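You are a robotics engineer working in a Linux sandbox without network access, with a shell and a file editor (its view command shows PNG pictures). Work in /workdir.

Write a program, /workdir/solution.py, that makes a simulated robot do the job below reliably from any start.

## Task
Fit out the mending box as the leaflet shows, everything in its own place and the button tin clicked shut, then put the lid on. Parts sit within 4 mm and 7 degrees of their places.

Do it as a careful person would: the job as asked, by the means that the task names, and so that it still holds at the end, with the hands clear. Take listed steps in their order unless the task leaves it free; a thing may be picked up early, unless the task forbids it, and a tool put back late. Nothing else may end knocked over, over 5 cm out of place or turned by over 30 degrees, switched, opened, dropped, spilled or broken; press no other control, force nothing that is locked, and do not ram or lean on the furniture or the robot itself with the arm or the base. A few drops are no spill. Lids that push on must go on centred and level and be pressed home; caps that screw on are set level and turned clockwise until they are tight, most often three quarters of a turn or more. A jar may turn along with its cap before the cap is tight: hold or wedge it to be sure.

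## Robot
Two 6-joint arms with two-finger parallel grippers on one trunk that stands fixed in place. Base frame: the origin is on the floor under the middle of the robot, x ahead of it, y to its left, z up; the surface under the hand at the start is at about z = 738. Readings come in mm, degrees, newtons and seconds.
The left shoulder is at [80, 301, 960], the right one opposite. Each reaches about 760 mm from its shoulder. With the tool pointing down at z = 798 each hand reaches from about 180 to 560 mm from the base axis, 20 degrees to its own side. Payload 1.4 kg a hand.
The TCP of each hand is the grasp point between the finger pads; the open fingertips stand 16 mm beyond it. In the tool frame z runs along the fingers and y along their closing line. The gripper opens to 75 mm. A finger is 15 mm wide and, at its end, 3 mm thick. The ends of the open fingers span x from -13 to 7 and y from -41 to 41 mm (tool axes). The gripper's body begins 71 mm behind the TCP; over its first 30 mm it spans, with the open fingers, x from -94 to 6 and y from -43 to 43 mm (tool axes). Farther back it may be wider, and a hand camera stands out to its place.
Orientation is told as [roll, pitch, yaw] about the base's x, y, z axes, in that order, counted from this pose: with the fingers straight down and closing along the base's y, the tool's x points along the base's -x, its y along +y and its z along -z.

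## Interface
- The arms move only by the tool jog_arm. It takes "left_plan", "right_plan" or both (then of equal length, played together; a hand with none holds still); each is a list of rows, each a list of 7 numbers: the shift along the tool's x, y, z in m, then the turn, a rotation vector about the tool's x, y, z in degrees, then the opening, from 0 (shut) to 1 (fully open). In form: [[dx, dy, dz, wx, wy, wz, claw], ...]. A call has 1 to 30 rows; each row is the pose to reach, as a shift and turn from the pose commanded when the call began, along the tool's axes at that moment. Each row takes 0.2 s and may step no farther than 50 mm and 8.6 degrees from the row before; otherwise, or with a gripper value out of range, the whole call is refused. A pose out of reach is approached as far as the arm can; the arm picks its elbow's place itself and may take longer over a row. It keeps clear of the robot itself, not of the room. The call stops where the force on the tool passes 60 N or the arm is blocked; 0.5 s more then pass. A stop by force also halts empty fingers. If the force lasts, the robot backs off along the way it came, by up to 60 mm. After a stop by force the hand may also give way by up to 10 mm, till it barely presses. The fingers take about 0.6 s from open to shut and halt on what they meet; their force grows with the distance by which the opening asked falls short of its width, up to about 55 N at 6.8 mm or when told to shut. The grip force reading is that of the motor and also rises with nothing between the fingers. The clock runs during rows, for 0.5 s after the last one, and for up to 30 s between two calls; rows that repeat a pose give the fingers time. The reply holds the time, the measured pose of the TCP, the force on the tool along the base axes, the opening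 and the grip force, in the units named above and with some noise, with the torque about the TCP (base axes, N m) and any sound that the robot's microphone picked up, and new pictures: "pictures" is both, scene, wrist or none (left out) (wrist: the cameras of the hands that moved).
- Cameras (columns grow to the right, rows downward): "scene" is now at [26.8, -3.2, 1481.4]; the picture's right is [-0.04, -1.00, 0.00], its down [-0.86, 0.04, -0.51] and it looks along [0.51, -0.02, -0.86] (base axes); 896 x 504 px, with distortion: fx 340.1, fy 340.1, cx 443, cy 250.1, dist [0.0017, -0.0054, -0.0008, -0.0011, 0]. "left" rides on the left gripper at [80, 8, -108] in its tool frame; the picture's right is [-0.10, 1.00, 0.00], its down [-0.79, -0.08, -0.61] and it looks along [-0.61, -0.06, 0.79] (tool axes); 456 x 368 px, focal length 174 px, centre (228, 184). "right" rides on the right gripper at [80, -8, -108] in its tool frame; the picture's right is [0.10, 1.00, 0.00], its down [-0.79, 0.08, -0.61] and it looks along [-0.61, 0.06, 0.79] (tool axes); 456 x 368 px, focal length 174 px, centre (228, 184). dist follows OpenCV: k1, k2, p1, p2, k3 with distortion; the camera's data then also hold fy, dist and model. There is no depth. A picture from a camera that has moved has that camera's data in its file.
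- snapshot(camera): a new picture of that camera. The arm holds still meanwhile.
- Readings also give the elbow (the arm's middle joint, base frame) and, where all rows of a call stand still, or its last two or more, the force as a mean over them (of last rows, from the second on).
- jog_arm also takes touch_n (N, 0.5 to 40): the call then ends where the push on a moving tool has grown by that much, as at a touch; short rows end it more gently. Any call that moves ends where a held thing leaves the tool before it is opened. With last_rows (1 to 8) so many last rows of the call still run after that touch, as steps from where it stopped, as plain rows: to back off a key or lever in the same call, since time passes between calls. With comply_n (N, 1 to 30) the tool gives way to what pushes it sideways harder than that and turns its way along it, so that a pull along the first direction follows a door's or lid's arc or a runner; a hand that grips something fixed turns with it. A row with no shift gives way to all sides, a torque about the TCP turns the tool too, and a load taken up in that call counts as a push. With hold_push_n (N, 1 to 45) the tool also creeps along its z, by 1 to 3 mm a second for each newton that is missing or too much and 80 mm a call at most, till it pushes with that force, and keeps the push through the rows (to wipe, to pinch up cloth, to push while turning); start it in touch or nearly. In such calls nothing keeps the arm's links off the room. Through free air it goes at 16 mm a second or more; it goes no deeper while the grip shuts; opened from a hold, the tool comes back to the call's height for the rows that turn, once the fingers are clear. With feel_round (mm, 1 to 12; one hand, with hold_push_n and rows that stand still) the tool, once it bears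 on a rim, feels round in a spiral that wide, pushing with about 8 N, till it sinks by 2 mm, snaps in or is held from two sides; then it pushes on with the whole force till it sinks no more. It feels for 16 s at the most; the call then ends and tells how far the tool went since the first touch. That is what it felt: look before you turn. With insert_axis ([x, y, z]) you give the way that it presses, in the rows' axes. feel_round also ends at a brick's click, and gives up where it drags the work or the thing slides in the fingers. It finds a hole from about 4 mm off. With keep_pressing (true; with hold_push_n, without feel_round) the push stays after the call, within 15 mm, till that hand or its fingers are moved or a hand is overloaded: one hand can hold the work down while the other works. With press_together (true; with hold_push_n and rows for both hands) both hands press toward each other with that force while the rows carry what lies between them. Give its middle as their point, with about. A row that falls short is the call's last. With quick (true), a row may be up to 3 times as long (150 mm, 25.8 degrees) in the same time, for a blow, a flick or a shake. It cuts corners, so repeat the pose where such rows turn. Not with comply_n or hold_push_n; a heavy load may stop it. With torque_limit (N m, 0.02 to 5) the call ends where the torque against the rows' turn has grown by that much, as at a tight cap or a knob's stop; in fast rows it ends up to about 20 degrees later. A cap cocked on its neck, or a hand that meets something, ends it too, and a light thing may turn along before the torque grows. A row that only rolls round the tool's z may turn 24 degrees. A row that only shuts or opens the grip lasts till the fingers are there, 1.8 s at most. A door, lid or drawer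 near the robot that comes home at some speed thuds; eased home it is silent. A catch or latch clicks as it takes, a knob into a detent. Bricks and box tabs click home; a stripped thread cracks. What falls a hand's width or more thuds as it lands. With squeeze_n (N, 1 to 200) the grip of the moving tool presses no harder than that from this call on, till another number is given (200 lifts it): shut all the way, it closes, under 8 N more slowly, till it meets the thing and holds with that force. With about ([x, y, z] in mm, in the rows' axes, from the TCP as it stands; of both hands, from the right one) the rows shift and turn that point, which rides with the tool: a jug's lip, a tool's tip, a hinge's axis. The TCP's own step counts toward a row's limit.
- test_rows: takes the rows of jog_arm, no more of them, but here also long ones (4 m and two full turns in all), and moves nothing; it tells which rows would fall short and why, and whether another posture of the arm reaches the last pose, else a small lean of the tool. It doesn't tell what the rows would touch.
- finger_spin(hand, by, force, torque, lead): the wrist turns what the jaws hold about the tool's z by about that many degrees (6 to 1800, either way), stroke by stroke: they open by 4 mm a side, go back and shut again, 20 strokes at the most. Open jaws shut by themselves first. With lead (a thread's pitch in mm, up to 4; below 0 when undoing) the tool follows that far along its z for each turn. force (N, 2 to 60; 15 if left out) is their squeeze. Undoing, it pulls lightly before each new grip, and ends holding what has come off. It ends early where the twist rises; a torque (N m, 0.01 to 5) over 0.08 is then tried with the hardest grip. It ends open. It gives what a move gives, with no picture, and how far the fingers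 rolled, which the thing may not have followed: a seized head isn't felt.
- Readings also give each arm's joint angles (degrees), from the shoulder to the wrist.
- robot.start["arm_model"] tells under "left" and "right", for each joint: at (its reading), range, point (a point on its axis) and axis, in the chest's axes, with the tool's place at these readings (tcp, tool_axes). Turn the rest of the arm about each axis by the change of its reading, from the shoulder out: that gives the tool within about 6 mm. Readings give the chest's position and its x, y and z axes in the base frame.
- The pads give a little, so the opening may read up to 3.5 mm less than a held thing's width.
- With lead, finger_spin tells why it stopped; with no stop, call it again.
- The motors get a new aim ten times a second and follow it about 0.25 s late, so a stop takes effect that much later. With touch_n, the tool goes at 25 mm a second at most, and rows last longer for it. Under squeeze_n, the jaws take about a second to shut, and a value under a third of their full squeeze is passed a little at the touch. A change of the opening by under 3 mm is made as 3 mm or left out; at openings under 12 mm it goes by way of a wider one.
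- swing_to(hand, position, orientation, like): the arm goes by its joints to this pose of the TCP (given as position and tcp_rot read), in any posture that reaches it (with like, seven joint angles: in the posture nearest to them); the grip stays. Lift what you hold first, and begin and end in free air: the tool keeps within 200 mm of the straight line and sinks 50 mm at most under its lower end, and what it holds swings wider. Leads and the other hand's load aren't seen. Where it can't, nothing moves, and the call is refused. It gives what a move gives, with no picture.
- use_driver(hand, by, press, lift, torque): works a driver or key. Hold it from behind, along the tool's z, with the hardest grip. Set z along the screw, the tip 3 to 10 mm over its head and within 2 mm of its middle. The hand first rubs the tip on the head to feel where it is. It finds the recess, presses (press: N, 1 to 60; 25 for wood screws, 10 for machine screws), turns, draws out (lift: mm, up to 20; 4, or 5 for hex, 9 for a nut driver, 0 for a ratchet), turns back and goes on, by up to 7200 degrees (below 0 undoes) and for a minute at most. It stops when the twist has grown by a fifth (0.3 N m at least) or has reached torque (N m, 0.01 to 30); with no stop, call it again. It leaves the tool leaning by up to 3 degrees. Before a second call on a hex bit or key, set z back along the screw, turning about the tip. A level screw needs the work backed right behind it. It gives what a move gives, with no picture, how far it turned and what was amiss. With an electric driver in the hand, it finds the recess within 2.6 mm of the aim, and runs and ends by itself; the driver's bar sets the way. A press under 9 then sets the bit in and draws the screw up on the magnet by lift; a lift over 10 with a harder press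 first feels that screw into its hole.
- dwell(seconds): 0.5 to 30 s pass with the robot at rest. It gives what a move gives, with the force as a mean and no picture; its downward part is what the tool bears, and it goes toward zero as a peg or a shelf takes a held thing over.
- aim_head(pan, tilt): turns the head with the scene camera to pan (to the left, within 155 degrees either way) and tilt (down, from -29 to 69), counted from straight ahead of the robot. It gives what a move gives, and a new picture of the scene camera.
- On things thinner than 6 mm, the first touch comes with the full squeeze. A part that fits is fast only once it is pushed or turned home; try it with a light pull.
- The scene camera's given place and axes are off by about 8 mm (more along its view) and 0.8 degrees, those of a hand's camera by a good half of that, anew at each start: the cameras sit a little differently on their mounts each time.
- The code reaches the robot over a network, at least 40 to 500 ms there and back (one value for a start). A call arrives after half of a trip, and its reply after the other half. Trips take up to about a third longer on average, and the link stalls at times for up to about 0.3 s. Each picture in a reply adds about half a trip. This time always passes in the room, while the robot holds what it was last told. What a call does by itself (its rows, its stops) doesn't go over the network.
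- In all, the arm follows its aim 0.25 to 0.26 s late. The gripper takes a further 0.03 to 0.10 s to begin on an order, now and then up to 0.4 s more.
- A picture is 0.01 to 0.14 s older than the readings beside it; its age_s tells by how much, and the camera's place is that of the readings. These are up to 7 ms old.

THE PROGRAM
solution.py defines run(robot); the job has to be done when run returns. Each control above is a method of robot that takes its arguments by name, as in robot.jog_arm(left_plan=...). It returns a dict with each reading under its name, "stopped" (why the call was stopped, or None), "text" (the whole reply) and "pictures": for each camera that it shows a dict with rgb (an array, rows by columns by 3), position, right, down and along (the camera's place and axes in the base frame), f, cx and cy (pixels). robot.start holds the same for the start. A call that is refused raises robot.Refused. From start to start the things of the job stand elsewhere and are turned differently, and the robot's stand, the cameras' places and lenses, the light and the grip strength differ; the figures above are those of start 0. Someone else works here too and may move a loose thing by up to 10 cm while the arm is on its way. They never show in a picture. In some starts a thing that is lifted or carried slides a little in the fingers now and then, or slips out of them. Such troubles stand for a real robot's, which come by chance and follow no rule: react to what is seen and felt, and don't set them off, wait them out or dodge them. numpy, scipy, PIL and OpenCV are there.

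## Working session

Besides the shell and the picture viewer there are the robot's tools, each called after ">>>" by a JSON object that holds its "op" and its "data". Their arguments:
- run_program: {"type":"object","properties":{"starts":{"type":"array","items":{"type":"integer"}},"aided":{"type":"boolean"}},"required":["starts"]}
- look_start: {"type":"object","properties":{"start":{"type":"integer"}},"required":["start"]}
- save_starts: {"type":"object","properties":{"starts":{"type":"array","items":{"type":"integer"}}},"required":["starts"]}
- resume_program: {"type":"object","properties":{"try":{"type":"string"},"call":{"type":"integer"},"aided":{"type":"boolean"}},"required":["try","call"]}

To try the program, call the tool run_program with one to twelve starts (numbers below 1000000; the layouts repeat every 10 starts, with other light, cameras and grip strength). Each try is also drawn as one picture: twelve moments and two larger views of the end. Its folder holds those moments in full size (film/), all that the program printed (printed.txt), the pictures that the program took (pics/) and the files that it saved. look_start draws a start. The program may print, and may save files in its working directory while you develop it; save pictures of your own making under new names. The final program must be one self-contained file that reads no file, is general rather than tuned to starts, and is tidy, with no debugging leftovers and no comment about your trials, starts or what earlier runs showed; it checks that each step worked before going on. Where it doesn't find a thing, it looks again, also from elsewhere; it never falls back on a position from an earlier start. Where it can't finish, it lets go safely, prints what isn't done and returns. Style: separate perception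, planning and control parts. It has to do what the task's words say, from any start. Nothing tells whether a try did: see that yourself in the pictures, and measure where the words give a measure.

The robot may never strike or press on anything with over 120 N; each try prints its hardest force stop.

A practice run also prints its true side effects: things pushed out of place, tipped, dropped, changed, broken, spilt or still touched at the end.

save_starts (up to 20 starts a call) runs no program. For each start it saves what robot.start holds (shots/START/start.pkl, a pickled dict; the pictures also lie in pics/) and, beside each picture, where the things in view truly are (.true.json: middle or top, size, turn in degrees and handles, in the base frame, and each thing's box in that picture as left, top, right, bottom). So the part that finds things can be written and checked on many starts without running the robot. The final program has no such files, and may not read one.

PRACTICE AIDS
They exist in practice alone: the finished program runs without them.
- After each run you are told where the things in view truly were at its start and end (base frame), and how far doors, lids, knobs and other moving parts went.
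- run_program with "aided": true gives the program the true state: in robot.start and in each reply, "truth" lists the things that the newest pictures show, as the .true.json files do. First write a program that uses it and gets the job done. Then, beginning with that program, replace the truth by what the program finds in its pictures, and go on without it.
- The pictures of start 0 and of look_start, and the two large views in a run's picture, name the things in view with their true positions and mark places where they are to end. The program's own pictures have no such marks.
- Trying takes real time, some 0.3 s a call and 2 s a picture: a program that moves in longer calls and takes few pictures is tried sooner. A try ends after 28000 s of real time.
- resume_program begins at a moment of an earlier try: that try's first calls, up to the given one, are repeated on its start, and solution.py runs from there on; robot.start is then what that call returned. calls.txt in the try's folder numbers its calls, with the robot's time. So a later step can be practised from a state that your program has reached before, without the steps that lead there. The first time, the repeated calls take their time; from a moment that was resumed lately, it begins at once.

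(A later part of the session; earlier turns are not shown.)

```bash
cd /workdir && cat src/b_models.py
```

```text
# ======================================================================================
# Models of the robot and of the things, the things at nominal size
# ======================================================================================

PAINT = {
    "table": (109, 124, 106), "tray": (70, 74, 78), "lining": (160, 146, 120), "walnut": (130, 84, 48),
    "beech": (195, 155, 100), "ply": (215, 188, 138), "oak": (130, 94, 58), "hole": (34, 22, 12), "hand": (55, 54, 52),
    "white": (200, 195, 185), "yellow": (205, 165, 35), "red": (160, 38, 34), "green": (42, 106, 48), "blue": (44, 76, 155),
    "black": (38, 38, 36), "purple": (104, 58, 135), "cap": (240, 236, 224), "gold": (185, 145, 55), "silver": (210, 208, 205),
    "grey": (125, 123, 120), "crimson": (168, 50, 52), "orange": (222, 98, 44), "pink": (222, 132, 165), "tin": (50, 105, 145),
    "buttons": (135, 125, 100), "paper": (215, 210, 203), "basket": (150, 145, 130), "dull gold": (92, 52, 16),
    "dull silver": (90, 88, 86),
}
METALS, MOTLEY = ("gold", "silver"), ("buttons",)

# The six joints that move, each counted about its own axis.
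SHOULDERS = {"left": np.array([60.0, 300.0, 960.0]), "right": np.array([60.0, -300.0, 960.0])}
OUTWARD = {"left": 1, "right": -1}
JOINT_OFFSETS = ((0, 0, 0), (20, 0, 0), (0, 0, 264), (-60, 0, 245), (0, 0, 73.9), (0, 0, 0))
JOINT_AXES = np.eye(3)[[2, 1, 1, 1, 0, 2]]
JOINT_LIMITS = np.array([[-120, -80, 19, -86, -84, -116], [120, 116, 168, 86, 84, 116]])
WRIST_TO_TCP = np.array([44.0, 0.0, 166.4])
FULL_OPENING = 75.0
CAMERA = block((75, 99), (-20, 20), (-130, -106), "hand")


def joint_frames(side, joints):
    """The frame of each joint and, last, that of the tool."""
    frames = [pose(SHOULDERS[side])]
    for offset, axis, angle in zip(JOINT_OFFSETS, JOINT_AXES, joints):
        frames.append(frames[-1] @ pose(offset, axis * angle))
    return frames[1:] + [frames[-1] @ pose(WRIST_TO_TCP)]


def joints_for(side, tools):
    """Joint angles for a tool pose or an array of them; out of reach the elbow comes out straight."""
    x, z = tools[..., :3, 0], tools[..., :3, 2]
    wrist = tools[..., :3, 3] - tools[..., :3, :3] @ WRIST_TO_TCP - SHOULDERS[side]
    out = unit(wrist * [1, 1, 0])
    pitch = np.arctan2((z * out).sum(-1), z[..., 2]) % (2 * np.pi)
    far, high = (wrist * out).sum(-1) - 20 - 73.9 * np.sin(pitch), wrist[..., 2] - 73.9 * np.cos(pitch)
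    upper, fore = 264.0, np.hypot(60, 245)
    bend = np.arccos(np.clip((far ** 2 + high ** 2 - upper ** 2 - fore ** 2) / (2 * upper * fore), -1, 1))
    shoulder = np.arctan2(far, high) - np.arctan2(fore * np.sin(bend), upper + fore * np.cos(bend))
    elbow = bend + np.arctan2(60, 245)
    level = out * np.cos(pitch)[..., None] - UP * np.sin(pitch)[..., None]
    return np.degrees(np.stack([np.arctan2(out[..., 1], out[..., 0]), shoulder, elbow, pitch - shoulder - elbow,
                                np.arcsin(np.clip((z * np.cross(out, UP)).sum(-1), -1, 1)),
                                np.arctan2((np.cross(level, x) * z).sum(-1), (level * x).sum(-1))], -1))


def camera_room(side, tools):
    """How far a hand's camera stays clear of its own upper arm, for a tool pose or an array of them."""
    azimuth, lean = np.radians(np.moveaxis(joints_for(side, tools)[..., :2, None], -2, 0))
    out = np.cos(azimuth) * (1, 0, 0) + np.sin(azimuth) * (0, 1, 0)
    upper, way = out * np.sin(lean) + UP * np.cos(lean), tools[..., :3, :] @ [*CAMERA.middle, 1] - SHOULDERS[side] - 20 * out
    return np.linalg.norm(way - upper * (way * upper).sum(-1, keepdims=True).clip(0), axis=-1) - 73


def reachable(side, tool):
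    """The tool pose itself, or else one that the arm allows: nearer or farther out, or turned a little about the TCP."""
    for _ in range(150):
        joints, out = joints_for(side, tool), unit((tool[:3, 3] - SHOULDERS[side]) * (1, 1, 0))
        allowed = np.clip(joints, *JOINT_LIMITS)
        if camera_room(side, tool) < 0:
            tool = moved(tool, out)
        elif np.abs(joints - allowed).max() < 0.2:
            return tool
        elif joints[2] != allowed[2]:
            tool = moved(tool, out * np.sign(joints[2] - allowed[2]))
        else:
            tool = moved(tool, turn=0.25 * difference(joint_frames(side, allowed)[-1], tool)[3:])
    return joint_frames(side, allowed)[-1]


# Sections through a finger, from its tip: z, the x of its back and its thickness. Its front is straight.
FINGER = ((15, -4.3, 2.3), (3, -15.5, 4.1), (-14, -25.8, 7.5), (-42, -49.7, 19.4), (-54, -92, 24.3), (-65, -92, 25.2))
FINGER_FRONT = 6.5


def finger_solids(opening):
    return [Hull([(x, sign * (opening / 2 + y), z) for z, back, thick in pair for x in (back, FINGER_FRONT)
                  for y in (0, thick)], "hand") for sign in (-1, 1) for pair in zip(FINGER, FINGER[1:])]


def palm_solids(opening):
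    half = max(opening / 2 + 26, 44)
    return [block((-94, 6), (-half, half), (-74, -62), "hand"), block((-94, 0), (-44, 44), (-100, -74), "hand"),
            Round((-170, -100), 30, "hand", at=(-44, 0))]


@functools.lru_cache(maxsize=None)
def hand_body(opening):
    return Body("hand", finger_solids(opening) + palm_solids(opening))


@functools.lru_cache(maxsize=None)
def hand_points(opening):
    """Points all over a hand and its camera, the closest together at the fingertips."""
    heights, backs, thicknesses = np.transpose(FINGER[::-1])
    points = []
    for z in [*range(15, -42, -3), *range(-42, -55, -2)]:
        count = {15: 3, 9: 4, 3: 4, -6: 5, -15: 5, -24: 5, -33: 5, -42: 5, -54: 7}.get(z, 2)
        xs = np.linspace(np.interp(z, heights, backs), FINGER_FRONT, count)
        section = [(x, np.interp(z, heights, thicknesses)) for x in xs] + [(x, 0) for x in xs[[0, -1]] if count > 4]
        section += [(xs[0], share * section[0][1]) for share in (0.1, 0.55) if z < -25]
        points += [(x, sign * (opening / 2 + y), z) for x, y in section for sign in (-1, 1)]
    plate, palm, wrist = palm_solids(opening)
    points += itertools.product(np.linspace(-94, 6, 5), np.linspace(-1, 1, 5) * plate.corners[:, 1].max(), [-62])
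    points += [(x, y, z) for x, z in ((30, -95), (55, -95), (77, -98), (96, -106), (96, -118), (96, -130), (75, -135)) for y in (-20, 0, 20)]
    return np.vstack([points, palm.corners, wrist.corners[::7]])


LIMBS = [Body("limb", [Round((-30, size + 30), radius, "hand")]) for size, radius in ((264, 45), (252, 42), (74, 38))]
LIMBS.append(Body("limb", [CAMERA, block((0, 75), (-15, 15), (-135, -95), "hand")]))


def limb_bodies(side, tool):
    """The upper arm, forearm, wrist and camera for a pose of the tool."""
    frames = joint_frames(side, joints_for(side, tool))
    return [limb.at(T) for limb, T in zip(LIMBS, (frames[1], frames[2] @ pose(turn=(0, -13.8, 0)), frames[3], tool))]


# The box's frame: x to the right as the leaflet draws it, y to the back, z up from the table.
FLOOR, SHOULDER, LIP = 10.0, 45.7, 52.4
SPINDLES = dict(zip(("white", "yellow", "red", "green", "blue", "black"), ((x, 53) for x in (-111, -69, -21, 21, 69, 111))))
SOCKETS = {"green": (-20, -3), "purple": (20, -3)}
PEGS = {"gold": (-110, -3), "silver": (-70, -3)}
TIN_RING, CUSHION_RING, MUSHROOM_SOCKET, TAPE_FRAME = (0, -52), (-90, -52), (90, -11), (90, -58)
LONG_SLOT, SHORT_SLOTS = 20, (-45, 45)
TRAY_FLOOR, LEAFLET_WIDTH = 6.0, 430.0
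ROUND = 48


def frame_solids(inner, outer, zs, paint, at=(0, 0)):
    """Four walls round a rectangle, given by its inner and outer half sizes."""
    x, y = at
    return [wall for s in (-1, 1) for wall in (
        block((x + s * inner[0], x + s * outer[0]), (y - outer[1], y + outer[1]), zs, paint),
        block((x - outer[0], x + outer[0]), (y + s * inner[1], y + s * outer[1]), zs, paint))]


def box_solids():
    solids = [block((-135, 135), (-85, 85), (0, FLOOR), "lining")]
    solids += frame_solids((135, 85), (145, 95), (0, SHOULDER), "walnut")
    solids += frame_solids((135, 85), (137.8, 87.6), (SHOULDER, LIP), "walnut")
    solids += frame_solids((26.3, 10.6), (30.3, 14.6), (FLOOR, 21.5), "beech", TAPE_FRAME)
    for end, rib in itertools.product((-1, 1), (np.array([3.9, 6.2]), np.array([-3.9, -6.2]))):
        solids.append(block((end * 135, end * 129.3), LONG_SLOT + rib, (FLOOR, 51.6), "walnut"))
        solids += [block(x + rib, (end * 85, end * 79.3), (FLOOR, 51.6), "walnut") for x in SHORT_SLOTS]
    for colour, at in SPINDLES.items():
        solids += [Round((FLOOR, FLOOR + 0.3), 10.6, colour, at=at), Round((FLOOR, 42.8), 3, "beech", at=at)]
    for colour, at in zip(("gold", "grey"), PEGS.values()):
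        solids += [Round((FLOOR, FLOOR + 0.3), 11.8, colour, at=at), Round((FLOOR, 56), 5.4, "beech", at=at)]
    solids += [Round((FLOOR, 27), 11.8, colour, 8.9, at) for colour, at in SOCKETS.items()]
    return solids + [Round((FLOOR, 29.5), 12.9, "beech", 10.7, MUSHROOM_SOCKET),
                     Round((FLOOR, 18), 26.9, "beech", 23.4, TIN_RING), Round((FLOOR, 18), 29.2, "beech", 25.8, CUSHION_RING)]


def lid_solids():
    return (frame_solids((128.8, 78), (145, 95), (37, 40.2), "walnut") + frame_solids((140, 90), (145, 95), (0, 37), "walnut")
            + [block((-128.8, 128.8), (-10.4, 10.4), (37, 40.2), "walnut"), block((-35, 35), (-6.7, 6.7), (40.2, 64), "beech")])


def divider_solids(half, notches, notched, whole):
    """A divider that is notched between two heights and whole between two others."""
    ends = np.reshape([-half, *(x + side for x in notches for side in (-3, 3)), half], (-1, 2))
    return [block((-half, half), (-2.1, 2.1), whole, "ply")] + [block(xs, (-2.1, 2.1), notched, "ply") for xs in ends]


def tray_solids(half):
    inner = np.subtract(half, 3)
    return [block(*np.outer(inner, (-1, 1)), (0, TRAY_FLOOR), "tray")] + frame_solids(inner, half, (0, 12.5), "tray")


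def notions_tray_solids():
    stands = [Round((TRAY_FLOOR, 17.4), radius, "oak", radius - 2.4, (-36.6, y)) for y, radius in ((97.5, 12.2), (30, 13.2), (-37.4, 12.2))]
    return tray_solids((159, 139)) + stands + [Round((TRAY_FLOOR, 34.5), 5.5, "beech", at=(-113, y)) for y in (30, -104.7)]


def basket_solids():
    corners = np.array([(x, y, 0) for x in (-1, 1) for y in (-1, 1)])
    tub = Hull(np.vstack([corners * (174, 114, 0), corners * (183, 123, 0) + UP * 85]), "basket")
    return [tub] + frame_solids((177, 117), (185, 125), (84, 87), "cap")


def heap_solids(outline):
    out = unit(outline - outline.mean(0))
    return [Hull(np.vstack([outline - 20 * out, outline + UP * 110]), "basket")]


def leaflet_solids():
    tent = [(x, y, z) for x, z in ((0, 0), (0.365, 0.63), (0.3, 0)) for y in (-0.5, 0.5)]
    foot = np.multiply([(0.25, 0.48), (-0.5, 0.5), (0, 0.002)], LEAFLET_WIDTH)
    return [Hull(np.multiply(tent, LEAFLET_WIDTH), "paper"), block(*foot, "paper")]


def lathe(profile, paint):
    return [Round((low[0], high[0]), (low[1], high[1]), paint) for low, high in zip(profile, profile[1:])]


class Thing(Body):
    """A body that stands on the table.

    rests are the tilts about its x at which it stays put, the usual one first. It looks the same in
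    so many turns about its z, and upside down if it is reversible.
    """

    def __init__(self, name, solids, scale=1.0, paint=None, rests=(0,), turns=1, reversible=False):
        super().__init__(name, solids, None, scale, paint)
        self.rests, self.turns, self.reversible = [pose(turn=(tilt, 0, 0)) for tilt in rests], turns, reversible
        self.flip = moved(np.eye(4), turn=(180, 0, 0), about=self.middle * scale)
        self.symmetries = np.array([way @ spin(360 * k / turns) for way in (np.eye(4), self.flip)[:1 + reversible] for k in range(turns)])
        self.grain = float(np.clip(np.ptp(self.corners, axis=0).min() / 10, self.reach / 55, 10).clip(1.3))
        self.certainty = 0.0

    def standing(self, T, place):
        """The pose, turned like T, in which it stands on a place."""
        body = self.at(T)
        return moved(T, np.subtract(place, [*body.centre[:2], body.foot]))

    def likest(self, T, other):
        """Of the poses that look like T, the one turned most like another."""
        poses = T @ self.symmetries
        return poses[np.einsum("nij,ij->n", poses[:, :3, :3], other[:3, :3]).argmax()]

    def gap(self, T, other):
        """How far its middle is shifted, and how far it is turned, between two poses."""
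        turn = difference(self.likest(T, other), other)[3:]
        turn = np.cross(turn, other[:3, 2]) if self.turns == ROUND else turn
        return length(self.at(T).centre - self.at(other).centre), length(turn)

    def ways_to_rest(self, step):
        """Its different resting orientations, at most so many degrees apart."""
        ways = []
        for rest, angle in itertools.product(self.rests, np.linspace(0, 360, 4 * int(np.ceil(90 / step)), endpoint=False)):
            T = spin(angle) @ rest
            if not ways or np.einsum("nij,mij->nm", (T @ self.symmetries)[:, :3, :3], np.array(ways)[:, :3, :3]).max() < 1 + 2 * np.cos(np.radians(step / 2)):
                ways.append(T)
        return ways


class Part(Thing):
    """A thing that belongs in the box.

    seat is its pose in the box and mouth the height above that at which it enters its holder.
    Each pinch is a point to grip it at, the direction in which the fingers close and its width there.
    notch is the x of a notch that makes its ends differ. A lid is pushed on, and may have to click.
    What swivels can turn any way in the fingers. It is parked while it waits in the seat of its twin.
    patience is how many seconds may still be spent on freeing it.
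    """

    def __init__(self, name, solids, scale, seat, mouth, pinches, squeeze=22, notch=None, lid=False, clicks=False, swivels=False, **looks):
        super().__init__(name, solids, scale, **looks)
        self.notch, self.lid, self.clicks, self.swivels = notch, lid, clicks, swivels
        self.last_seen, self.parked, self.origins, self.examined, self.letdowns, self.misgrips = None, False, [], [], [], []
        self.seat, self.mouth, self.squeeze = moved(seat, seat[:3, 3] * (scale - 1)), mouth * scale, squeeze
        self.pinches = [(np.multiply(point, scale), np.array(closing, float), width * scale) for point, closing, width in pinches]
        self.seated, self.failures, self.patience, self.trouble = False, 0, 2700, "its turn did not come"

    def forget(self):
        self.last_seen = self.last_seen if self.T is None else self.centre
        self.T, self.certainty, self.seated, self.parked = None, 0.0, False, False


def round_part(name, solids, scale, place, mouth, heights, width, long=0, level=FLOOR, slantwise=(), **more):
    """A part that is pinched across at some heights, end to end if it is told how long it is, or slantwise as told."""
    pinches = [((0, 0, height), (0, 1, 0), width) for height in heights] + [((0, 0, long / 2), UP, long)] * (long > 0)
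    return Part(name, solids, scale, pose((*place, level)), mouth, [*pinches, *slantwise], turns=ROUND, **more)


def divider(name, solids, scale, seat, offsets, **more):
    pinches = [((x, 0, 30), (0, 1, 0), 4) for x in offsets]
    return Part(name, solids, scale, seat, LIP - FLOOR, pinches, squeeze=55, **more)


def reel(colour, scale):
    solids = [Round((4.3, 47.7), 12.2, colour), Round((0, 4.3), 12.9, "beech", 4.4), Round((47.7, 52), 12.9, "beech", 4.4),
              Round((0.3, 51.7), 4.4, "hole")]
    return round_part(colour + " reel", solids, scale, SPINDLES[colour], 35, (43, 34, 26), 26, 52, rests=(0, 90), reversible=True, squeeze=40)


def needle_case(colour, scale):
    solids = [Round((0, 45.6), 7.6, colour)] + lathe([(45.6, 8.2), (59.2, 8.2), (63, 6.3)], "cap")
    return round_part(colour + " needle case", solids, scale, SOCKETS[colour], 17, (50, 40, 30), 16, 63, rests=(0, 90))


def thimble(metal, scale):
    solids = [Round((0, 1.6), 9.8, metal, 7.45), Round((0.3, 1.6), 7.45, "dull " + metal)] + lathe([(1.6, 9.4), (20.1, 7.7), (22, 4.5)], metal)
    return round_part(metal + " thimble", solids, scale, PEGS[metal], 20, (10, 13), 18.5, 22, level=38.8,
                      slantwise=[((0, -1, 10), unit((0, 1, 1)), 26.6)], rests=(0, 94, 180), squeeze=16)


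def tape_measure(scale):
    rim = carry(spin(7.5), ring(24))
    rim *= 25.5 / (np.abs(rim) ** 3.5).sum(1, keepdims=True) ** (1 / 3.5)
    solids = [Hull(np.vstack([rim - UP * 9.1, rim + UP * 9.1]), "pink"), Round((-9.3, 9.3), 11.1, "cap")]
    pinches = [((0, 11, 0), (0, 0, 1), 18), ((0, 4, 0), (1, 0, 0), 50), ((0, 0, 2), (1, 0, 0), 50)]
    return Part("tape measure", solids, scale, pose((*TAPE_FRAME, FLOOR + 25.2), (90, 0, 0)), 11.5, pinches,
                rests=(90, 0), turns=4, reversible=True, squeeze=18)


def leaflet_steps(scale):
    """The parts, step by step as the leaflet has them put in."""
    tin = [Round((0, 43.8), 22.5, "tin", 19.4), Round((1, 45.5), 19.4, "buttons")]
    cushion = [Dome(17.3, 27.2, 26.25, 26.7, "crimson"), Round((0, 17.3), 25.2, "beech")]
    mushroom = [Dome(47.1, 47.1, 21.1, 16, "orange"), Round((42.6, 47.1), (20.6, 21.1), "orange"), Round((0, 42.6), 9.1, "beech")]
    return [
        [divider("long divider", divider_solids(134.3, SHORT_SLOTS, (21, 42), (0, 21)), scale,
                 pose((0, LONG_SLOT, FLOOR)), (0, 22, 70, 100), turns=2)],
        [divider(f"short divider {k + 1}", divider_solids(84.3, [LONG_SLOT], (0, 21), (21, 42)), scale,
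                 pose((x, 0, FLOOR), (0, 0, 90)), (-8, -35, 46, -60, 62), notch=LONG_SLOT)
         for k, x in enumerate(SHORT_SLOTS)],
        [reel(colour, scale) for colour in SPINDLES],
        [needle_case(colour, scale) for colour in SOCKETS] + [thimble(metal, scale) for metal in PEGS],
        [round_part("button tin", tin, scale, TIN_RING, 8, (34, 38), 44.5, rests=(0, 90), squeeze=16),
         round_part("pin cushion", cushion, scale, CUSHION_RING, 8, (27, 30), 52, rests=(0, 90), squeeze=16)],
        [round_part("tin lid", lathe([(0, 26.15), (11.2, 26), (12.6, 23)], "silver"), scale, TIN_RING, 11, (6, 8), 52,
                    level=FLOOR + 37, squeeze=16, lid=True, clicks=True)],
        [round_part("darning mushroom", mushroom, scale, MUSHROOM_SOCKET, 19.5, (47,), 42, rests=(0, 75), squeeze=40, swivels=True), tape_measure(scale)],
        [Part("box lid", lid_solids(), scale, pose((0, 0, SHOULDER)), LIP - SHOULDER,
              [((x, 0, 61), (0, 1, 0), 13.4) for x in (0, 12, 22)], squeeze=55, lid=True, turns=2)],
    ]


PLATFORM = Body("platform", [block((-300, 152), (-400, 400), (840, 894), "hand"), Round((894, 1250), 25, "hand")], np.eye(4))
```

```bash
cd /workdir && ls -lt /tmp/x*.py /tmp/t*.py | head -20; for f in /tmp/x3.py /tmp/x4.py /tmp/x5.py /tmp/x6.py /tmp/x7.py; do echo "== $f"; cat $f | cut -c1-260; done; ls runs | tail -25
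```

```text
-rw-r--r-- 1 agent agent  416 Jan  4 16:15 /tmp/t6.py
-rw-r--r-- 1 agent agent  490 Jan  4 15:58 /tmp/x8.py
-rw-r--r-- 1 agent agent  501 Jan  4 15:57 /tmp/t5.py
-rw-r--r-- 1 agent agent  568 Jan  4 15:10 /tmp/x7.py
-rw-r--r-- 1 agent agent  381 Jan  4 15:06 /tmp/t4.py
-rw-r--r-- 1 agent agent  579 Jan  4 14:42 /tmp/x6.py
-rw-r--r-- 1 agent agent 2389 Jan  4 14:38 /tmp/x5.py
-rw-r--r-- 1 agent agent  783 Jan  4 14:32 /tmp/t3.py
-rw-r--r-- 1 agent agent 2169 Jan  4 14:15 /tmp/x3.py
-rw-r--r-- 1 agent agent  693 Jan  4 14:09 /tmp/x4.py
-rw-r--r-- 1 agent agent  709 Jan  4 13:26 /tmp/t2.py
-rw-r--r-- 1 agent agent  589 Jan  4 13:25 /tmp/t1.py
-rw-r--r-- 1 agent agent  265 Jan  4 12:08 /tmp/t9.py
-rw-r--r-- 1 agent agent 1520 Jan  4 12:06 /tmp/t8.py
-rw-r--r-- 1 agent agent  543 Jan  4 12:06 /tmp/t7.py
-rw-r--r-- 1 agent agent  214 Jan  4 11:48 /tmp/t.py
-rw-r--r-- 1 agent agent  228 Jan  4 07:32 /tmp/x2.py
-rw-r--r-- 1 agent agent  630 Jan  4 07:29 /tmp/x1.py
== /tmp/x3.py
def _exp(s):
    a,w,pl=s.arms,s.world,s.planner;side='right';D.n=843
    a.commanded={c:tool_read(a.reply,c) for c in SIDES};a.opening[side]=0
    lid=w.parts[-1];tray=w.trays[1];T0=a.tool(side)
    def rep(tag,pic=False):
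        a.jog({side:[a.commanded[side]]*3},**({'pictures':'both'} if pic else {}))
        LOG('EXP',tag,a.reply.get(side+'_mean force'),a.reply[side+'_torque'],'w',a.width(side),'dz %.1f'%(a.tool(side)[2,3]-T0[2,3]),'lag %.1f'%a.lag(side),'rot',difference(a.tool(side),T0)[3:],'L',a.reply['left_contact_force'],a.reply['left_position'],a.repl
    mode=open('/tmp/mode').read().split()
    free=lid.T[:3,1]*np.sign((tray.centre-lid.centre)@lid.T[:3,1]);edge=lid.T[:3,3]+free*97;axis=np.cross(UP,free)
    along=lid.T[:3,0]*np.sign(lid.T[0,0]);spot=edge+free*float(mode[0])+along*float(mode[1]);spot[2]=w.table+TRAY_FLOOR
    az=heading(spot-SHOULDERS['left'])
    tools=np.array([pose(spot)@spin(az+turn) @ pose(turn=(0, 180 - tilt, 0)) @spin(roll)@ pose((-1, 0, -21)) for tilt in range(0, 66, 5) for turn in range(-30,31,15) for roll in (-90,-45,0,45,90)])
    room=w.calibration.room('left',tools);c=np.where(room>.3,pl.tightness(tools,0,())+5/(room.clip(0)+1)+3*tools[:,2,2],np.inf);tool=tools[c.argmin()];LOG('EXP',c.min(),_tl(tool))
    a.opening['left']=0
    poses,r=pl.path('left',a.tools(),raised(tool@pose(-UP*45),25),a.points('left'));LOG('EXP path',r)
    assert r>0;a.follow('left',poses[1:]);a.slide('left',raised(tool,12));a.lower('left',raised(tool,-15))
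    start=a.tool('left')
    def bear(force):
      for _ in range(25):
        felt=np.array(a.reply['left_contact_force']);shift,turn=difference(start,a.tool('left')).reshape(2,3)
        LOG('bear',felt,shift,turn,a.reply['stopped'])
        if felt[2]>force: break
        a.jog({'left':[moved(a.commanded['left'],(1.1*felt)*(1,1,0)-6*UP,turn)]})
    bear(25)
    rep('base',True)
    outer=lid.T[:3,3]-free*97
    for ang in (2,4,6,8,10,12,14,16,18,20,22,24):
        a.slide(side,moved(T0,turn=-axis*ang,about=outer));rep(f'pry {ang}',ang in(12,18,24))
    raise KeyboardInterrupt
Job.fit_out=_exp
== /tmp/x4.py
def _exp(s):
    a,w,pl=s.arms,s.world,s.planner;lid=w.parts[-1]
    views=s.find(lid)
    probe=w.parts[3]
    free=np.sign((w.trays[1].centre-lid.centre)@lid.T[:3,1])
    for p in ((145,free*97,0),(-145,free*97,0),(0,free*97,0),(145,-free*97,0),(-145,-free*97,0)):
        b=probe.at(pose(lid.outward(np.multiply(p,1.12))));V=[]
        for k in range(2): V=s.view_of(b,V,['right']);LOG('EXP view',p)
    side, tool, width, stations = s.hover(lid, False, views)
    _ck(s,lid)
    s.take(lid, side, tool, width, views)
    a.jog({side:[a.commanded[side]]*3},pictures='both')
    LOG('EXP',a.reply.get(side+'_mean force'),a.reply[side+'_torque'])
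    raise KeyboardInterrupt
Job.fit_out=_exp
== /tmp/x5.py
def _near(s,side,target,want,dist=(70,130)):
    w,pl=s.world,s.planner;mount=w.calibration.mounts[side];count=60000
    low, high = np.transpose([(-50, 50), (100, 230), (-70, 70), (-110, 110), (-0.9, 0.9), (-0.95, -0.1), dist])
    draws = pl.random.uniform(low, high, (count, 7))
    turns = Rotation.from_euler("ZYX", draws[:, :3] + (heading(target - SHOULDERS[side]), 0, 0), degrees=True)
    poses = np.tile(np.eye(4), (count, 1, 1))
    poses[:, :3, :3] = (turns * Rotation.from_euler("z", draws[:, 3:4], degrees=True)).as_matrix()
    aims = carry(mount, unit(np.c_[draws[:, 4:6], np.ones(count)]) * draws[:, 6:7])
    poses[:, :3, 3] = target - np.einsum("nij,nj->ni", poses[:, :3, :3], aims)
    lenses=carry_all(poses, mount[None, :3, 3])[:, 0]
    cost=np.degrees(np.arccos(unit(lenses-target)@unit(want)))*2+draws[:,6]
    cost[w.calibration.room(side,poses)<4]=np.inf
    k=np.argsort(cost)[:3000];pts=carry_all(poses[k],hand_points(0))
    ok=np.isfinite(cost[k])&(pts[...,2].min(1)>w.table+25)&(clearance(pts,w.fixed()+w.known()+[Body("g",[block((-145,145),(-95,95),(0,42),"hand")],w.parts[-1].T,w.box.scale)],18).min(1)>=18)
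    return poses[k[ok][0]] if ok.any() else None
def _exp(s):
    a,w,pl=s.arms,s.world,s.planner;side='right';lid=w.parts[-1]
    tray=w.trays[1]
    free=lid.T[:3,1]*np.sign((tray.centre-lid.centre)@lid.T[:3,1]);along=lid.T[:3,0]*np.sign(lid.T[0,0]);A=np.array([along,free,UP])
    a.opening[side]=0;ims=[]
    for p,d in [((-145,-95,5),(-.4,-.4,1)),((-145,-95,5),(-1,-.1,.8)),((-140,-95,5),(0,-1,.5)),((0,-95,5),(0,-.25,1)),((140,-95,5),(0,-1,.5)),((145,-95,5),(.4,-.4,1)),((145,95,5),(.3,.3,1)),((75,97,10),(0,.15,1)),((-75,97,10),(0,.15,1)),((-145,95,5),(-.3,.3,1)
        t=lid.T[:3,3]+np.array(p)*lid.scale@A;T=_near(s,side,t,np.array(d)@A)
        if T is None: LOG('EXP none',p);continue
        a.travel(side,T);v=a.look(side)[0]
        c=v.project(t);r=35*v.f/length(t-v.eye)*1.3;k=200/r
        M=np.array([[k,0,200-c[0]*k],[0,k,200-c[1]*k]]);im=cv2.warpAffine(np.clip(255*(v.rgb/255)**.6,0,255).astype(np.uint8),M,(400,400),flags=cv2.INTER_CUBIC)
        cv2.putText(im,f'{D.n} {p} {(A@(v.eye-t)).round()}',(3,14),0,.45,(255,255,0),1);ims.append(im)
    ims+=[0*ims[0]]*(-len(ims)%4)
    cv2.imwrite('near.png',np.vstack([np.hstack(ims[k:k+4]) for k in range(0,len(ims),4)])[...,::-1])
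    raise KeyboardInterrupt
Job.fit_out=_exp
== /tmp/x6.py
def _exp(s):
    a,w,pl=s.arms,s.world,s.planner;lid=w.parts[-1]
    Arms.lift_load=lambda a:None
    views=s.view_of(lid,(),['right'])
    side,tool,width,st=s.hover(lid,False,views);s.take(lid,side,tool,width,views);_ck(s,lid)
    T0=a.tool(side);a.slide(side,raised(T0,40),8)
    for k in range(17):
        if k%4==0: a.jog({side:[a.commanded[side]]*2},pictures='wrist')
        a.reply=a.robot.dwell(seconds=30);LOG('EXP',k,a.reply[side+'_contact_force'],a.reply[side+'_torque'],a.reply[side+'_position'])
    a.slide(side,T0,6)
    raise KeyboardInterrupt
Job.fit_out=_exp
== /tmp/x7.py
def _exp(s):
    a,w,pl=s.arms,s.world,s.planner;lid=w.parts[-1];side='right'
    T0=a.tool(side);a.slide(side,raised(T0,30),8)
    for k in range(110):
        if k%8==0: a.jog({side:[a.commanded[side]]*2},pictures='wrist')
        a.reply=a.robot.dwell(seconds=30);LOG('EXP',k,a.reply[side+'_contact_force'],a.reply[side+'_torque'],a.reply[side+'_position'])
        if not a.snagged() and a.reply[side+'_contact_force'][2]>-7: break
    a.slide(side,raised(T0,60),6);a.jog({side:[a.commanded[side]]*2},pictures='wrist')
    raise KeyboardInterrupt
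Job.fit_out=_exp
031_start33
032_start26
032_start28
032_start30
032_start31
032_start33
032_start34
032_start35
032_start37
032_start38
032_start39
033_start35
034_start35
035_start35
036_start35
037_start35
038_start25
038_start35
039_start35
040_start25
041_start25
042_start25
043_start25
044_start25
045_start25
```

```bash
cd /workdir && ls shots/25 shots/25/pics; python - <<'E'
import json,glob
for f in glob.glob('shots/25/pics/*scene*.true.json'):
    d=json.load(open(f))
    L=d if isinstance(d,list) else d.get('things',d)
    for t in L:
        if any(k in t['name'] for k in('lid','tray','divider','box')): print(t)
E
```

```text
shots/25:
pics
start.pkl

shots/25/pics:
000_left.json
000_left.png
000_left.true.json
000_right.json
000_right.png
000_right.true.json
000_scene.json
000_scene.png
000_scene.true.json
{'name': 'mending box', 'centre': [478.0, -118.0, 773.0], 'size': [298.0, 195.0, 60.0], 'yaw': -102.0, 'tilt': 0, 'foot_top_z': [743.0, 803.0], 'box': [397, 186, 548, 283]}
{'name': 'long divider', 'centre': [380.0, -354.0, 771.0], 'size': [277.0, 4.0, 43.0], 'yaw': -14.0, 'tilt': 0, 'foot_top_z': [749.0, 792.0], 'box': [593, 235, 605, 327]}
{'name': 'short divider', 'centre': [351.0, -292.0, 771.0], 'size': [174.0, 4.0, 43.0], 'yaw': -14.0, 'tilt': 0, 'foot_top_z': [749.0, 792.0], 'box': [565, 243, 576, 320]}
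{'name': 'short divider', 'centre': [427.0, -338.0, 771.0], 'size': [174.0, 4.0, 43.0], 'yaw': -14.0, 'tilt': 0, 'foot_top_z': [749.0, 792.0], 'box': [578, 245, 585, 282]}
{'name': 'mending box lid', 'centre': [355.0, -458.0, 783.0], 'size': [298.0, 195.0, 67.0], 'yaw': -14.0, 'tilt': 0, 'foot_top_z': [749.0, 816.0], 'box': [597, 198, 721, 345]}
```

```bash
cd /workdir && cat /tmp/t4.py /tmp/t5.py; for r in 041_start25 042_start25; do echo == $r; python /tmp/t4.py $r | cut -c1-200 | head -50; done
```

```text
exec(open('/workdir/dev/rp.py').read())
run=sys.argv[1];R=records(run)
for n in sorted(R):
    T={t['name']:t for t in R[n][2].get('truth') or []}
    if 'mending box lid' in T and R[n][2]['pictures']: print(n,R[n][2]['t'],[(T[k]['centre'],T[k]['tilt'],T[k]['foot_top_z']) for k in ('mending box lid','divider tray','long divider') if k in T],T.get('divider tray',{}).get('size'))
exec(open('/workdir/dev/rp.py').read())
run=sys.argv[1];R=records(run)
for n in range(int(sys.argv[2]),int(sys.argv[3])):
    if n in R:
        o=R[n][2];T={t['name']:t for t in o.get('truth') or []}
        print(n,R[n][0][:3],o['t'],o['right_position'],o['right_tcp_rot'],o['right_grip_width'],o['right_grasp_force'],o['right_contact_force'],o['right_torque'],[l for l in o['text'].split('\n') if 'heard' in l],[(T[k]['centre'],T[k]['tilt']) for k in ('mending box lid','divider tray') if k in T])
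== 041_start25
0 217.4 [([355.0, -458.0, 783.0], 0, [749.0, 816.0]), ([380.0, -354.0, 771.0], 0, [749.0, 792.0])] None
53 224.0 [([355.0, -458.0, 783.0], 0, [749.0, 816.0]), ([380.0, -354.0, 771.0], 0, [749.0, 792.0])] None
55 230.5 [([355.0, -458.0, 783.0], 0, [749.0, 816.0]), ([380.0, -354.0, 771.0], 0, [749.0, 792.0])] None
58 238.9 [([355.0, -458.0, 783.0], 0, [749.0, 816.0]), ([380.0, -354.0, 771.0], 0, [749.0, 792.0])] None
60 244.5 [([355.0, -458.0, 783.0], 0, [749.0, 816.0]), ([380.0, -354.0, 771.0], 0, [749.0, 792.0])] None
62 249.4 [([355.0, -458.0, 783.0], 0, [749.0, 816.0]), ([380.0, -354.0, 771.0], 0, [749.0, 792.0])] None
66 264.8 [([355.0, -458.0, 783.0], 0, [749.0, 816.0]), ([380.0, -354.0, 771.0], 0, [749.0, 792.0])] None
== 042_start25
0 217.4 [([355.0, -458.0, 783.0], 0, [749.0, 816.0]), ([364.0, -418.0, 752.0], 0, [743.0, 761.0]), ([380.0, -354.0, 771.0], 0, [749.0, 792.0])] [286.0, 303.0, 18.0]
53 220.3 [([355.0, -458.0, 783.0], 0, [749.0, 816.0]), ([364.0, -418.0, 752.0], 0, [743.0, 761.0]), ([380.0, -354.0, 771.0], 0, [749.0, 792.0])] [286.0, 303.0, 18.0]
55 225.3 [([355.0, -458.0, 783.0], 0, [749.0, 816.0]), ([364.0, -418.0, 752.0], 0, [743.0, 761.0]), ([380.0, -354.0, 771.0], 0, [749.0, 792.0])] [286.0, 303.0, 18.0]
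64 235.5 [([355.0, -458.0, 783.0], 0, [749.0, 816.0]), ([364.0, -418.0, 752.0], 0, [743.0, 761.0]), ([380.0, -354.0, 771.0], 0, [749.0, 792.0])] [286.0, 303.0, 18.0]
```

```bash
cd /workdir && for r in 043_start25 044_start25 045_start25; do echo == $r; python /tmp/t4.py $r | cut -c1-130 | tail -12; grep EXP runs/$r/log.txt | cut -c1-120 | tail -36; done
```

```text
== 043_start25
0 217.4 [([355.0, -458.0, 783.0], 0, [749.0, 816.0]), ([364.0, -418.0, 752.0], 0, [743.0, 761.0]), ([380.0, -354.0, 771.0], 0, [74
53 220.4 [([355.0, -458.0, 783.0], 0, [749.0, 816.0]), ([364.0, -418.0, 752.0], 0, [743.0, 761.0]), ([380.0, -354.0, 771.0], 0, [7
55 225.3 [([355.0, -458.0, 783.0], 0, [749.0, 816.0]), ([364.0, -418.0, 752.0], 0, [743.0, 761.0]), ([380.0, -354.0, 771.0], 0, [7
63 234.5 [([355.0, -458.0, 783.0], 0, [749.0, 816.0]), ([364.0, -418.0, 752.0], 0, [743.0, 761.0]), ([380.0, -354.0, 771.0], 0, [7
67 240.4 [([353.0, -462.0, 814.0], 2, [777.0, 851.0]), ([363.0, -422.0, 782.0], 2, [768.0, 797.0]), ([379.0, -358.0, 799.0], 2, [7
72 365.1 [([353.0, -462.0, 814.0], 2, [777.0, 852.0]), ([363.0, -423.0, 781.0], 2, [766.0, 796.0]), ([385.0, -359.0, 797.0], 2, [7
77 490.0 [([353.0, -462.0, 814.0], 2, [777.0, 852.0]), ([363.0, -423.0, 780.0], 2, [764.0, 795.0]), ([387.0, -360.0, 796.0], 2, [7
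82 614.7 [([353.0, -462.0, 814.0], 2, [777.0, 852.0]), ([363.0, -423.0, 779.0], 2, [763.0, 794.0]), ([389.0, -360.0, 795.0], 2, [7
87 739.5 [([354.0, -462.0, 814.0], 2, [777.0, 851.0]), ([363.0, -423.0, 778.0], 2, [762.0, 794.0]), ([389.0, -360.0, 793.0], 2, [7
  68   271s  EXP 0 [-0.9, -0.5, -12.7] [-0.32, 0.14, 0.0] [355.9, -457.5, 844.4]
  69   302s  EXP 1 [0.3, -0.1, -11.8] [-0.33, 0.09, 0.0] [355.9, -457.5, 844.5]
  70   333s  EXP 2 [0.1, -0.6, -12.3] [-0.34, 0.09, 0.02] [355.9, -457.5, 844.5]
  71   364s  EXP 3 [-0.2, 0.4, -13.6] [-0.35, 0.08, -0.02] [355.9, -457.5, 844.5]
  73   396s  EXP 4 [-0.4, -0.2, -12.6] [-0.33, 0.08, 0.01] [355.9, -457.5, 844.5]
  74   427s  EXP 5 [-0.3, -0.5, -12.0] [-0.34, 0.12, 0.01] [355.9, -457.5, 844.5]
  75   458s  EXP 6 [0.1, 0.1, -12.7] [-0.32, 0.09, 0.04] [356.0, -457.5, 844.5]
  76   489s  EXP 7 [0.3, 0.1, -12.8] [-0.35, 0.05, -0.02] [356.0, -457.5, 844.6]
  78   521s  EXP 8 [-0.3, 0.3, -12.1] [-0.34, 0.06, -0.01] [355.9, -457.5, 844.6]
  79   552s  EXP 9 [0.3, -0.2, -11.9] [-0.32, 0.09, -0.03] [355.9, -457.5, 844.6]
  80   583s  EXP 10 [0.8, -0.4, -13.0] [-0.31, 0.05, 0.01] [356.0, -457.5, 844.6]
  81   614s  EXP 11 [0.2, 0.2, -12.1] [-0.36, 0.06, -0.03] [356.0, -457.5, 844.6]
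  83   646s  EXP 12 [-0.3, 0.1, -12.9] [-0.35, 0.02, 0.0] [356.0, -457.5, 844.6]
  84   677s  EXP 13 [0.2, 0.1, -11.5] [-0.36, 0.11, 0.02] [356.0, -457.5, 844.6]
  85   707s  EXP 14 [-0.3, -0.5, -12.9] [-0.3, 0.11, 0.0] [356.0, -457.5, 844.7]
  86   738s  EXP 15 [0.9, -0.1, -12.2] [-0.35, -0.05, -0.05] [356.0, -457.5, 844.7]
  88   770s  EXP 16 [-0.1, -0.1, -11.5] [-0.3, 0.1, -0.04] [356.0, -457.4, 844.7]
== 044_start25
67 240.0 [([353.0, -462.0, 806.0], 1, [769.0, 843.0]), ([363.0, -423.0, 775.0], 1, [761.0, 789.0]), ([379.0, -358.0, 792.0], 2, [7
76 488.2 [([354.0, -462.0, 806.0], 2, [769.0, 844.0]), ([363.0, -423.0, 772.0], 2, [757.0, 787.0]), ([388.0, -360.0, 788.0], 2, [7
85 736.3 [([354.0, -462.0, 806.0], 2, [770.0, 843.0]), ([363.0, -423.0, 770.0], 2, [754.0, 785.0]), ([389.0, -361.0, 785.0], 2, [7
94 984.5 [([356.0, -459.0, 802.0], 0, [768.0, 836.0]), ([365.0, -423.0, 760.0], 3, [743.0, 776.0]), ([391.0, -361.0, 775.0], 3, [7
  68   271s  EXP 0 [0.0, 0.6, -12.6] [-0.36, 0.09, -0.01] [355.9, -458.3, 836.5]
  69   302s  EXP 1 [-0.7, 0.0, -11.6] [-0.33, 0.08, -0.03] [355.9, -458.3, 836.5]
  70   333s  EXP 2 [0.1, 0.1, -12.0] [-0.32, 0.04, -0.02] [355.9, -458.3, 836.5]
  71   364s  EXP 3 [0.2, 0.3, -11.7] [-0.34, 0.06, -0.01] [355.9, -458.3, 836.5]
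  72   394s  EXP 4 [-0.1, -0.3, -11.1] [-0.33, 0.11, 0.03] [355.9, -458.3, 836.5]
  73   425s  EXP 5 [-0.4, 0.9, -11.4] [-0.29, 0.1, 0.03] [355.9, -458.3, 836.5]
  74   456s  EXP 6 [0.0, -0.6, -11.5] [-0.28, 0.1, 0.03] [355.9, -458.3, 836.5]
  75   487s  EXP 7 [0.0, -0.3, -12.2] [-0.29, 0.1, -0.03] [355.9, -458.3, 836.5]
  77   519s  EXP 8 [-0.1, 0.3, -11.8] [-0.3, 0.06, -0.04] [355.9, -458.3, 836.6]
  78   550s  EXP 9 [0.9, 0.4, -11.9] [-0.3, 0.12, 0.05] [355.9, -458.3, 836.6]
  79   581s  EXP 10 [0.4, -0.2, -12.0] [-0.33, 0.08, 0.01] [355.9, -458.3, 836.6]
  80   612s  EXP 11 [-0.4, 0.2, -11.9] [-0.31, 0.11, -0.01] [355.9, -458.3, 836.6]
  81   643s  EXP 12 [-0.1, -0.3, -12.4] [-0.33, 0.07, -0.02] [355.9, -458.3, 836.6]
  82   673s  EXP 13 [0.0, 0.2, -12.1] [-0.31, 0.09, 0.01] [355.9, -458.3, 836.6]
  83   704s  EXP 14 [0.7, -0.7, -11.4] [-0.3, 0.08, -0.01] [355.9, -458.3, 836.6]
  84   735s  EXP 15 [-0.5, 0.6, -13.0] [-0.3, 0.11, -0.01] [355.9, -458.3, 836.6]
  86   767s  EXP 16 [-0.8, -0.1, -12.1] [-0.31, 0.06, -0.03] [355.9, -458.3, 836.6]
  87   798s  EXP 17 [0.0, -0.1, -12.4] [-0.32, 0.09, -0.03] [355.9, -458.2, 836.6]
  88   829s  EXP 18 [-0.1, 0.2, -12.5] [-0.33, 0.07, -0.03] [355.9, -458.1, 836.6]
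  89   860s  EXP 19 [0.1, -0.4, -12.9] [-0.26, 0.09, 0.02] [356.0, -457.7, 836.6]
  90   891s  EXP 20 [0.7, -1.1, -10.7] [0.04, 0.01, -0.03] [356.8, -455.9, 837.3]
  91   922s  EXP 21 [-0.9, -1.8, -8.5] [0.18, -0.24, 0.01] [357.0, -455.7, 837.5]
  92   952s  EXP 22 [-0.1, -1.5, -9.6] [0.25, 0.16, 0.06] [356.9, -455.6, 837.5]
  93   983s  EXP 23 [1.0, -1.4, -8.8] [0.17, -0.03, 0.03] [357.0, -455.8, 837.5]
  95  1016s  EXP 24 [-0.2, -1.3, -9.5] [0.18, 0.05, -0.04] [357.1, -455.9, 837.5]
  96  1046s  EXP 25 [1.0, -2.6, -8.7] [0.2, -0.14, -0.07] [357.0, -456.0, 837.5]
  97  1077s  EXP 26 [1.4, -1.7, -8.4] [0.28, -0.06, -0.12] [356.5, -456.0, 837.6]
  98  1108s  EXP 27 [0.3, -1.5, -8.5] [0.11, -0.02, -0.05] [356.4, -456.6, 837.6]
  99  1139s  EXP 28 [-0.2, -1.6, -3.6] [0.03, -0.02, 0.08] [357.9, -457.5, 838.9]
== 045_start25
81 260.8 [([355.0, -462.0, 783.0], 0, [750.0, 816.0]), ([365.0, -422.0, 752.0], 0, [743.0, 761.0]), ([380.0, -358.0, 771.0], 0, [7
83 273.1 [([355.0, -462.0, 783.0], 0, [750.0, 816.0]), ([365.0, -422.0, 752.0], 0, [743.0, 761.0]), ([380.0, -358.0, 771.0], 0, [7
91 282.4 [([355.0, -462.0, 783.0], 0, [750.0, 816.0]), ([365.0, -422.0, 752.0], 0, [743.0, 761.0]), ([380.0, -358.0, 771.0], 0, [7
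121 355.5 [([354.0, -463.0, 784.0], 0, [750.0, 817.0]), ([382.0, -359.0, 771.0], 0, [749.0, 792.0])] None
123 363.4 [([354.0, -463.0, 784.0], 0, [750.0, 817.0]), ([364.0, -423.0, 752.0], 0, [743.0, 761.0]), ([382.0, -359.0, 771.0], 0, [
125 369.1 [([354.0, -463.0, 784.0], 0, [750.0, 817.0]), ([364.0, -423.0, 752.0], 0, [743.0, 761.0]), ([382.0, -359.0, 771.0], 0, [
134 379.8 [([354.0, -463.0, 784.0], 0, [750.0, 817.0]), ([364.0, -423.0, 752.0], 0, [743.0, 761.0]), ([382.0, -359.0, 771.0], 0, [
168 515.5 [([354.0, -467.0, 785.0], 0, [751.0, 818.0]), ([364.0, -427.0, 752.0], 0, [743.0, 761.0]), ([383.0, -363.0, 771.0], 0, [
170 522.5 [([354.0, -467.0, 785.0], 0, [751.0, 818.0]), ([364.0, -427.0, 752.0], 0, [743.0, 761.0]), ([383.0, -363.0, 771.0], 0, [
179 532.8 [([354.0, -467.0, 785.0], 0, [751.0, 818.0]), ([364.0, -427.0, 752.0], 0, [743.0, 761.0]), ([383.0, -363.0, 771.0], 0, [
  79   257s  EXP stuck
 119   351s  EXP stuck
 166   512s  EXP stuck
 209   633s  EXP stuck
```

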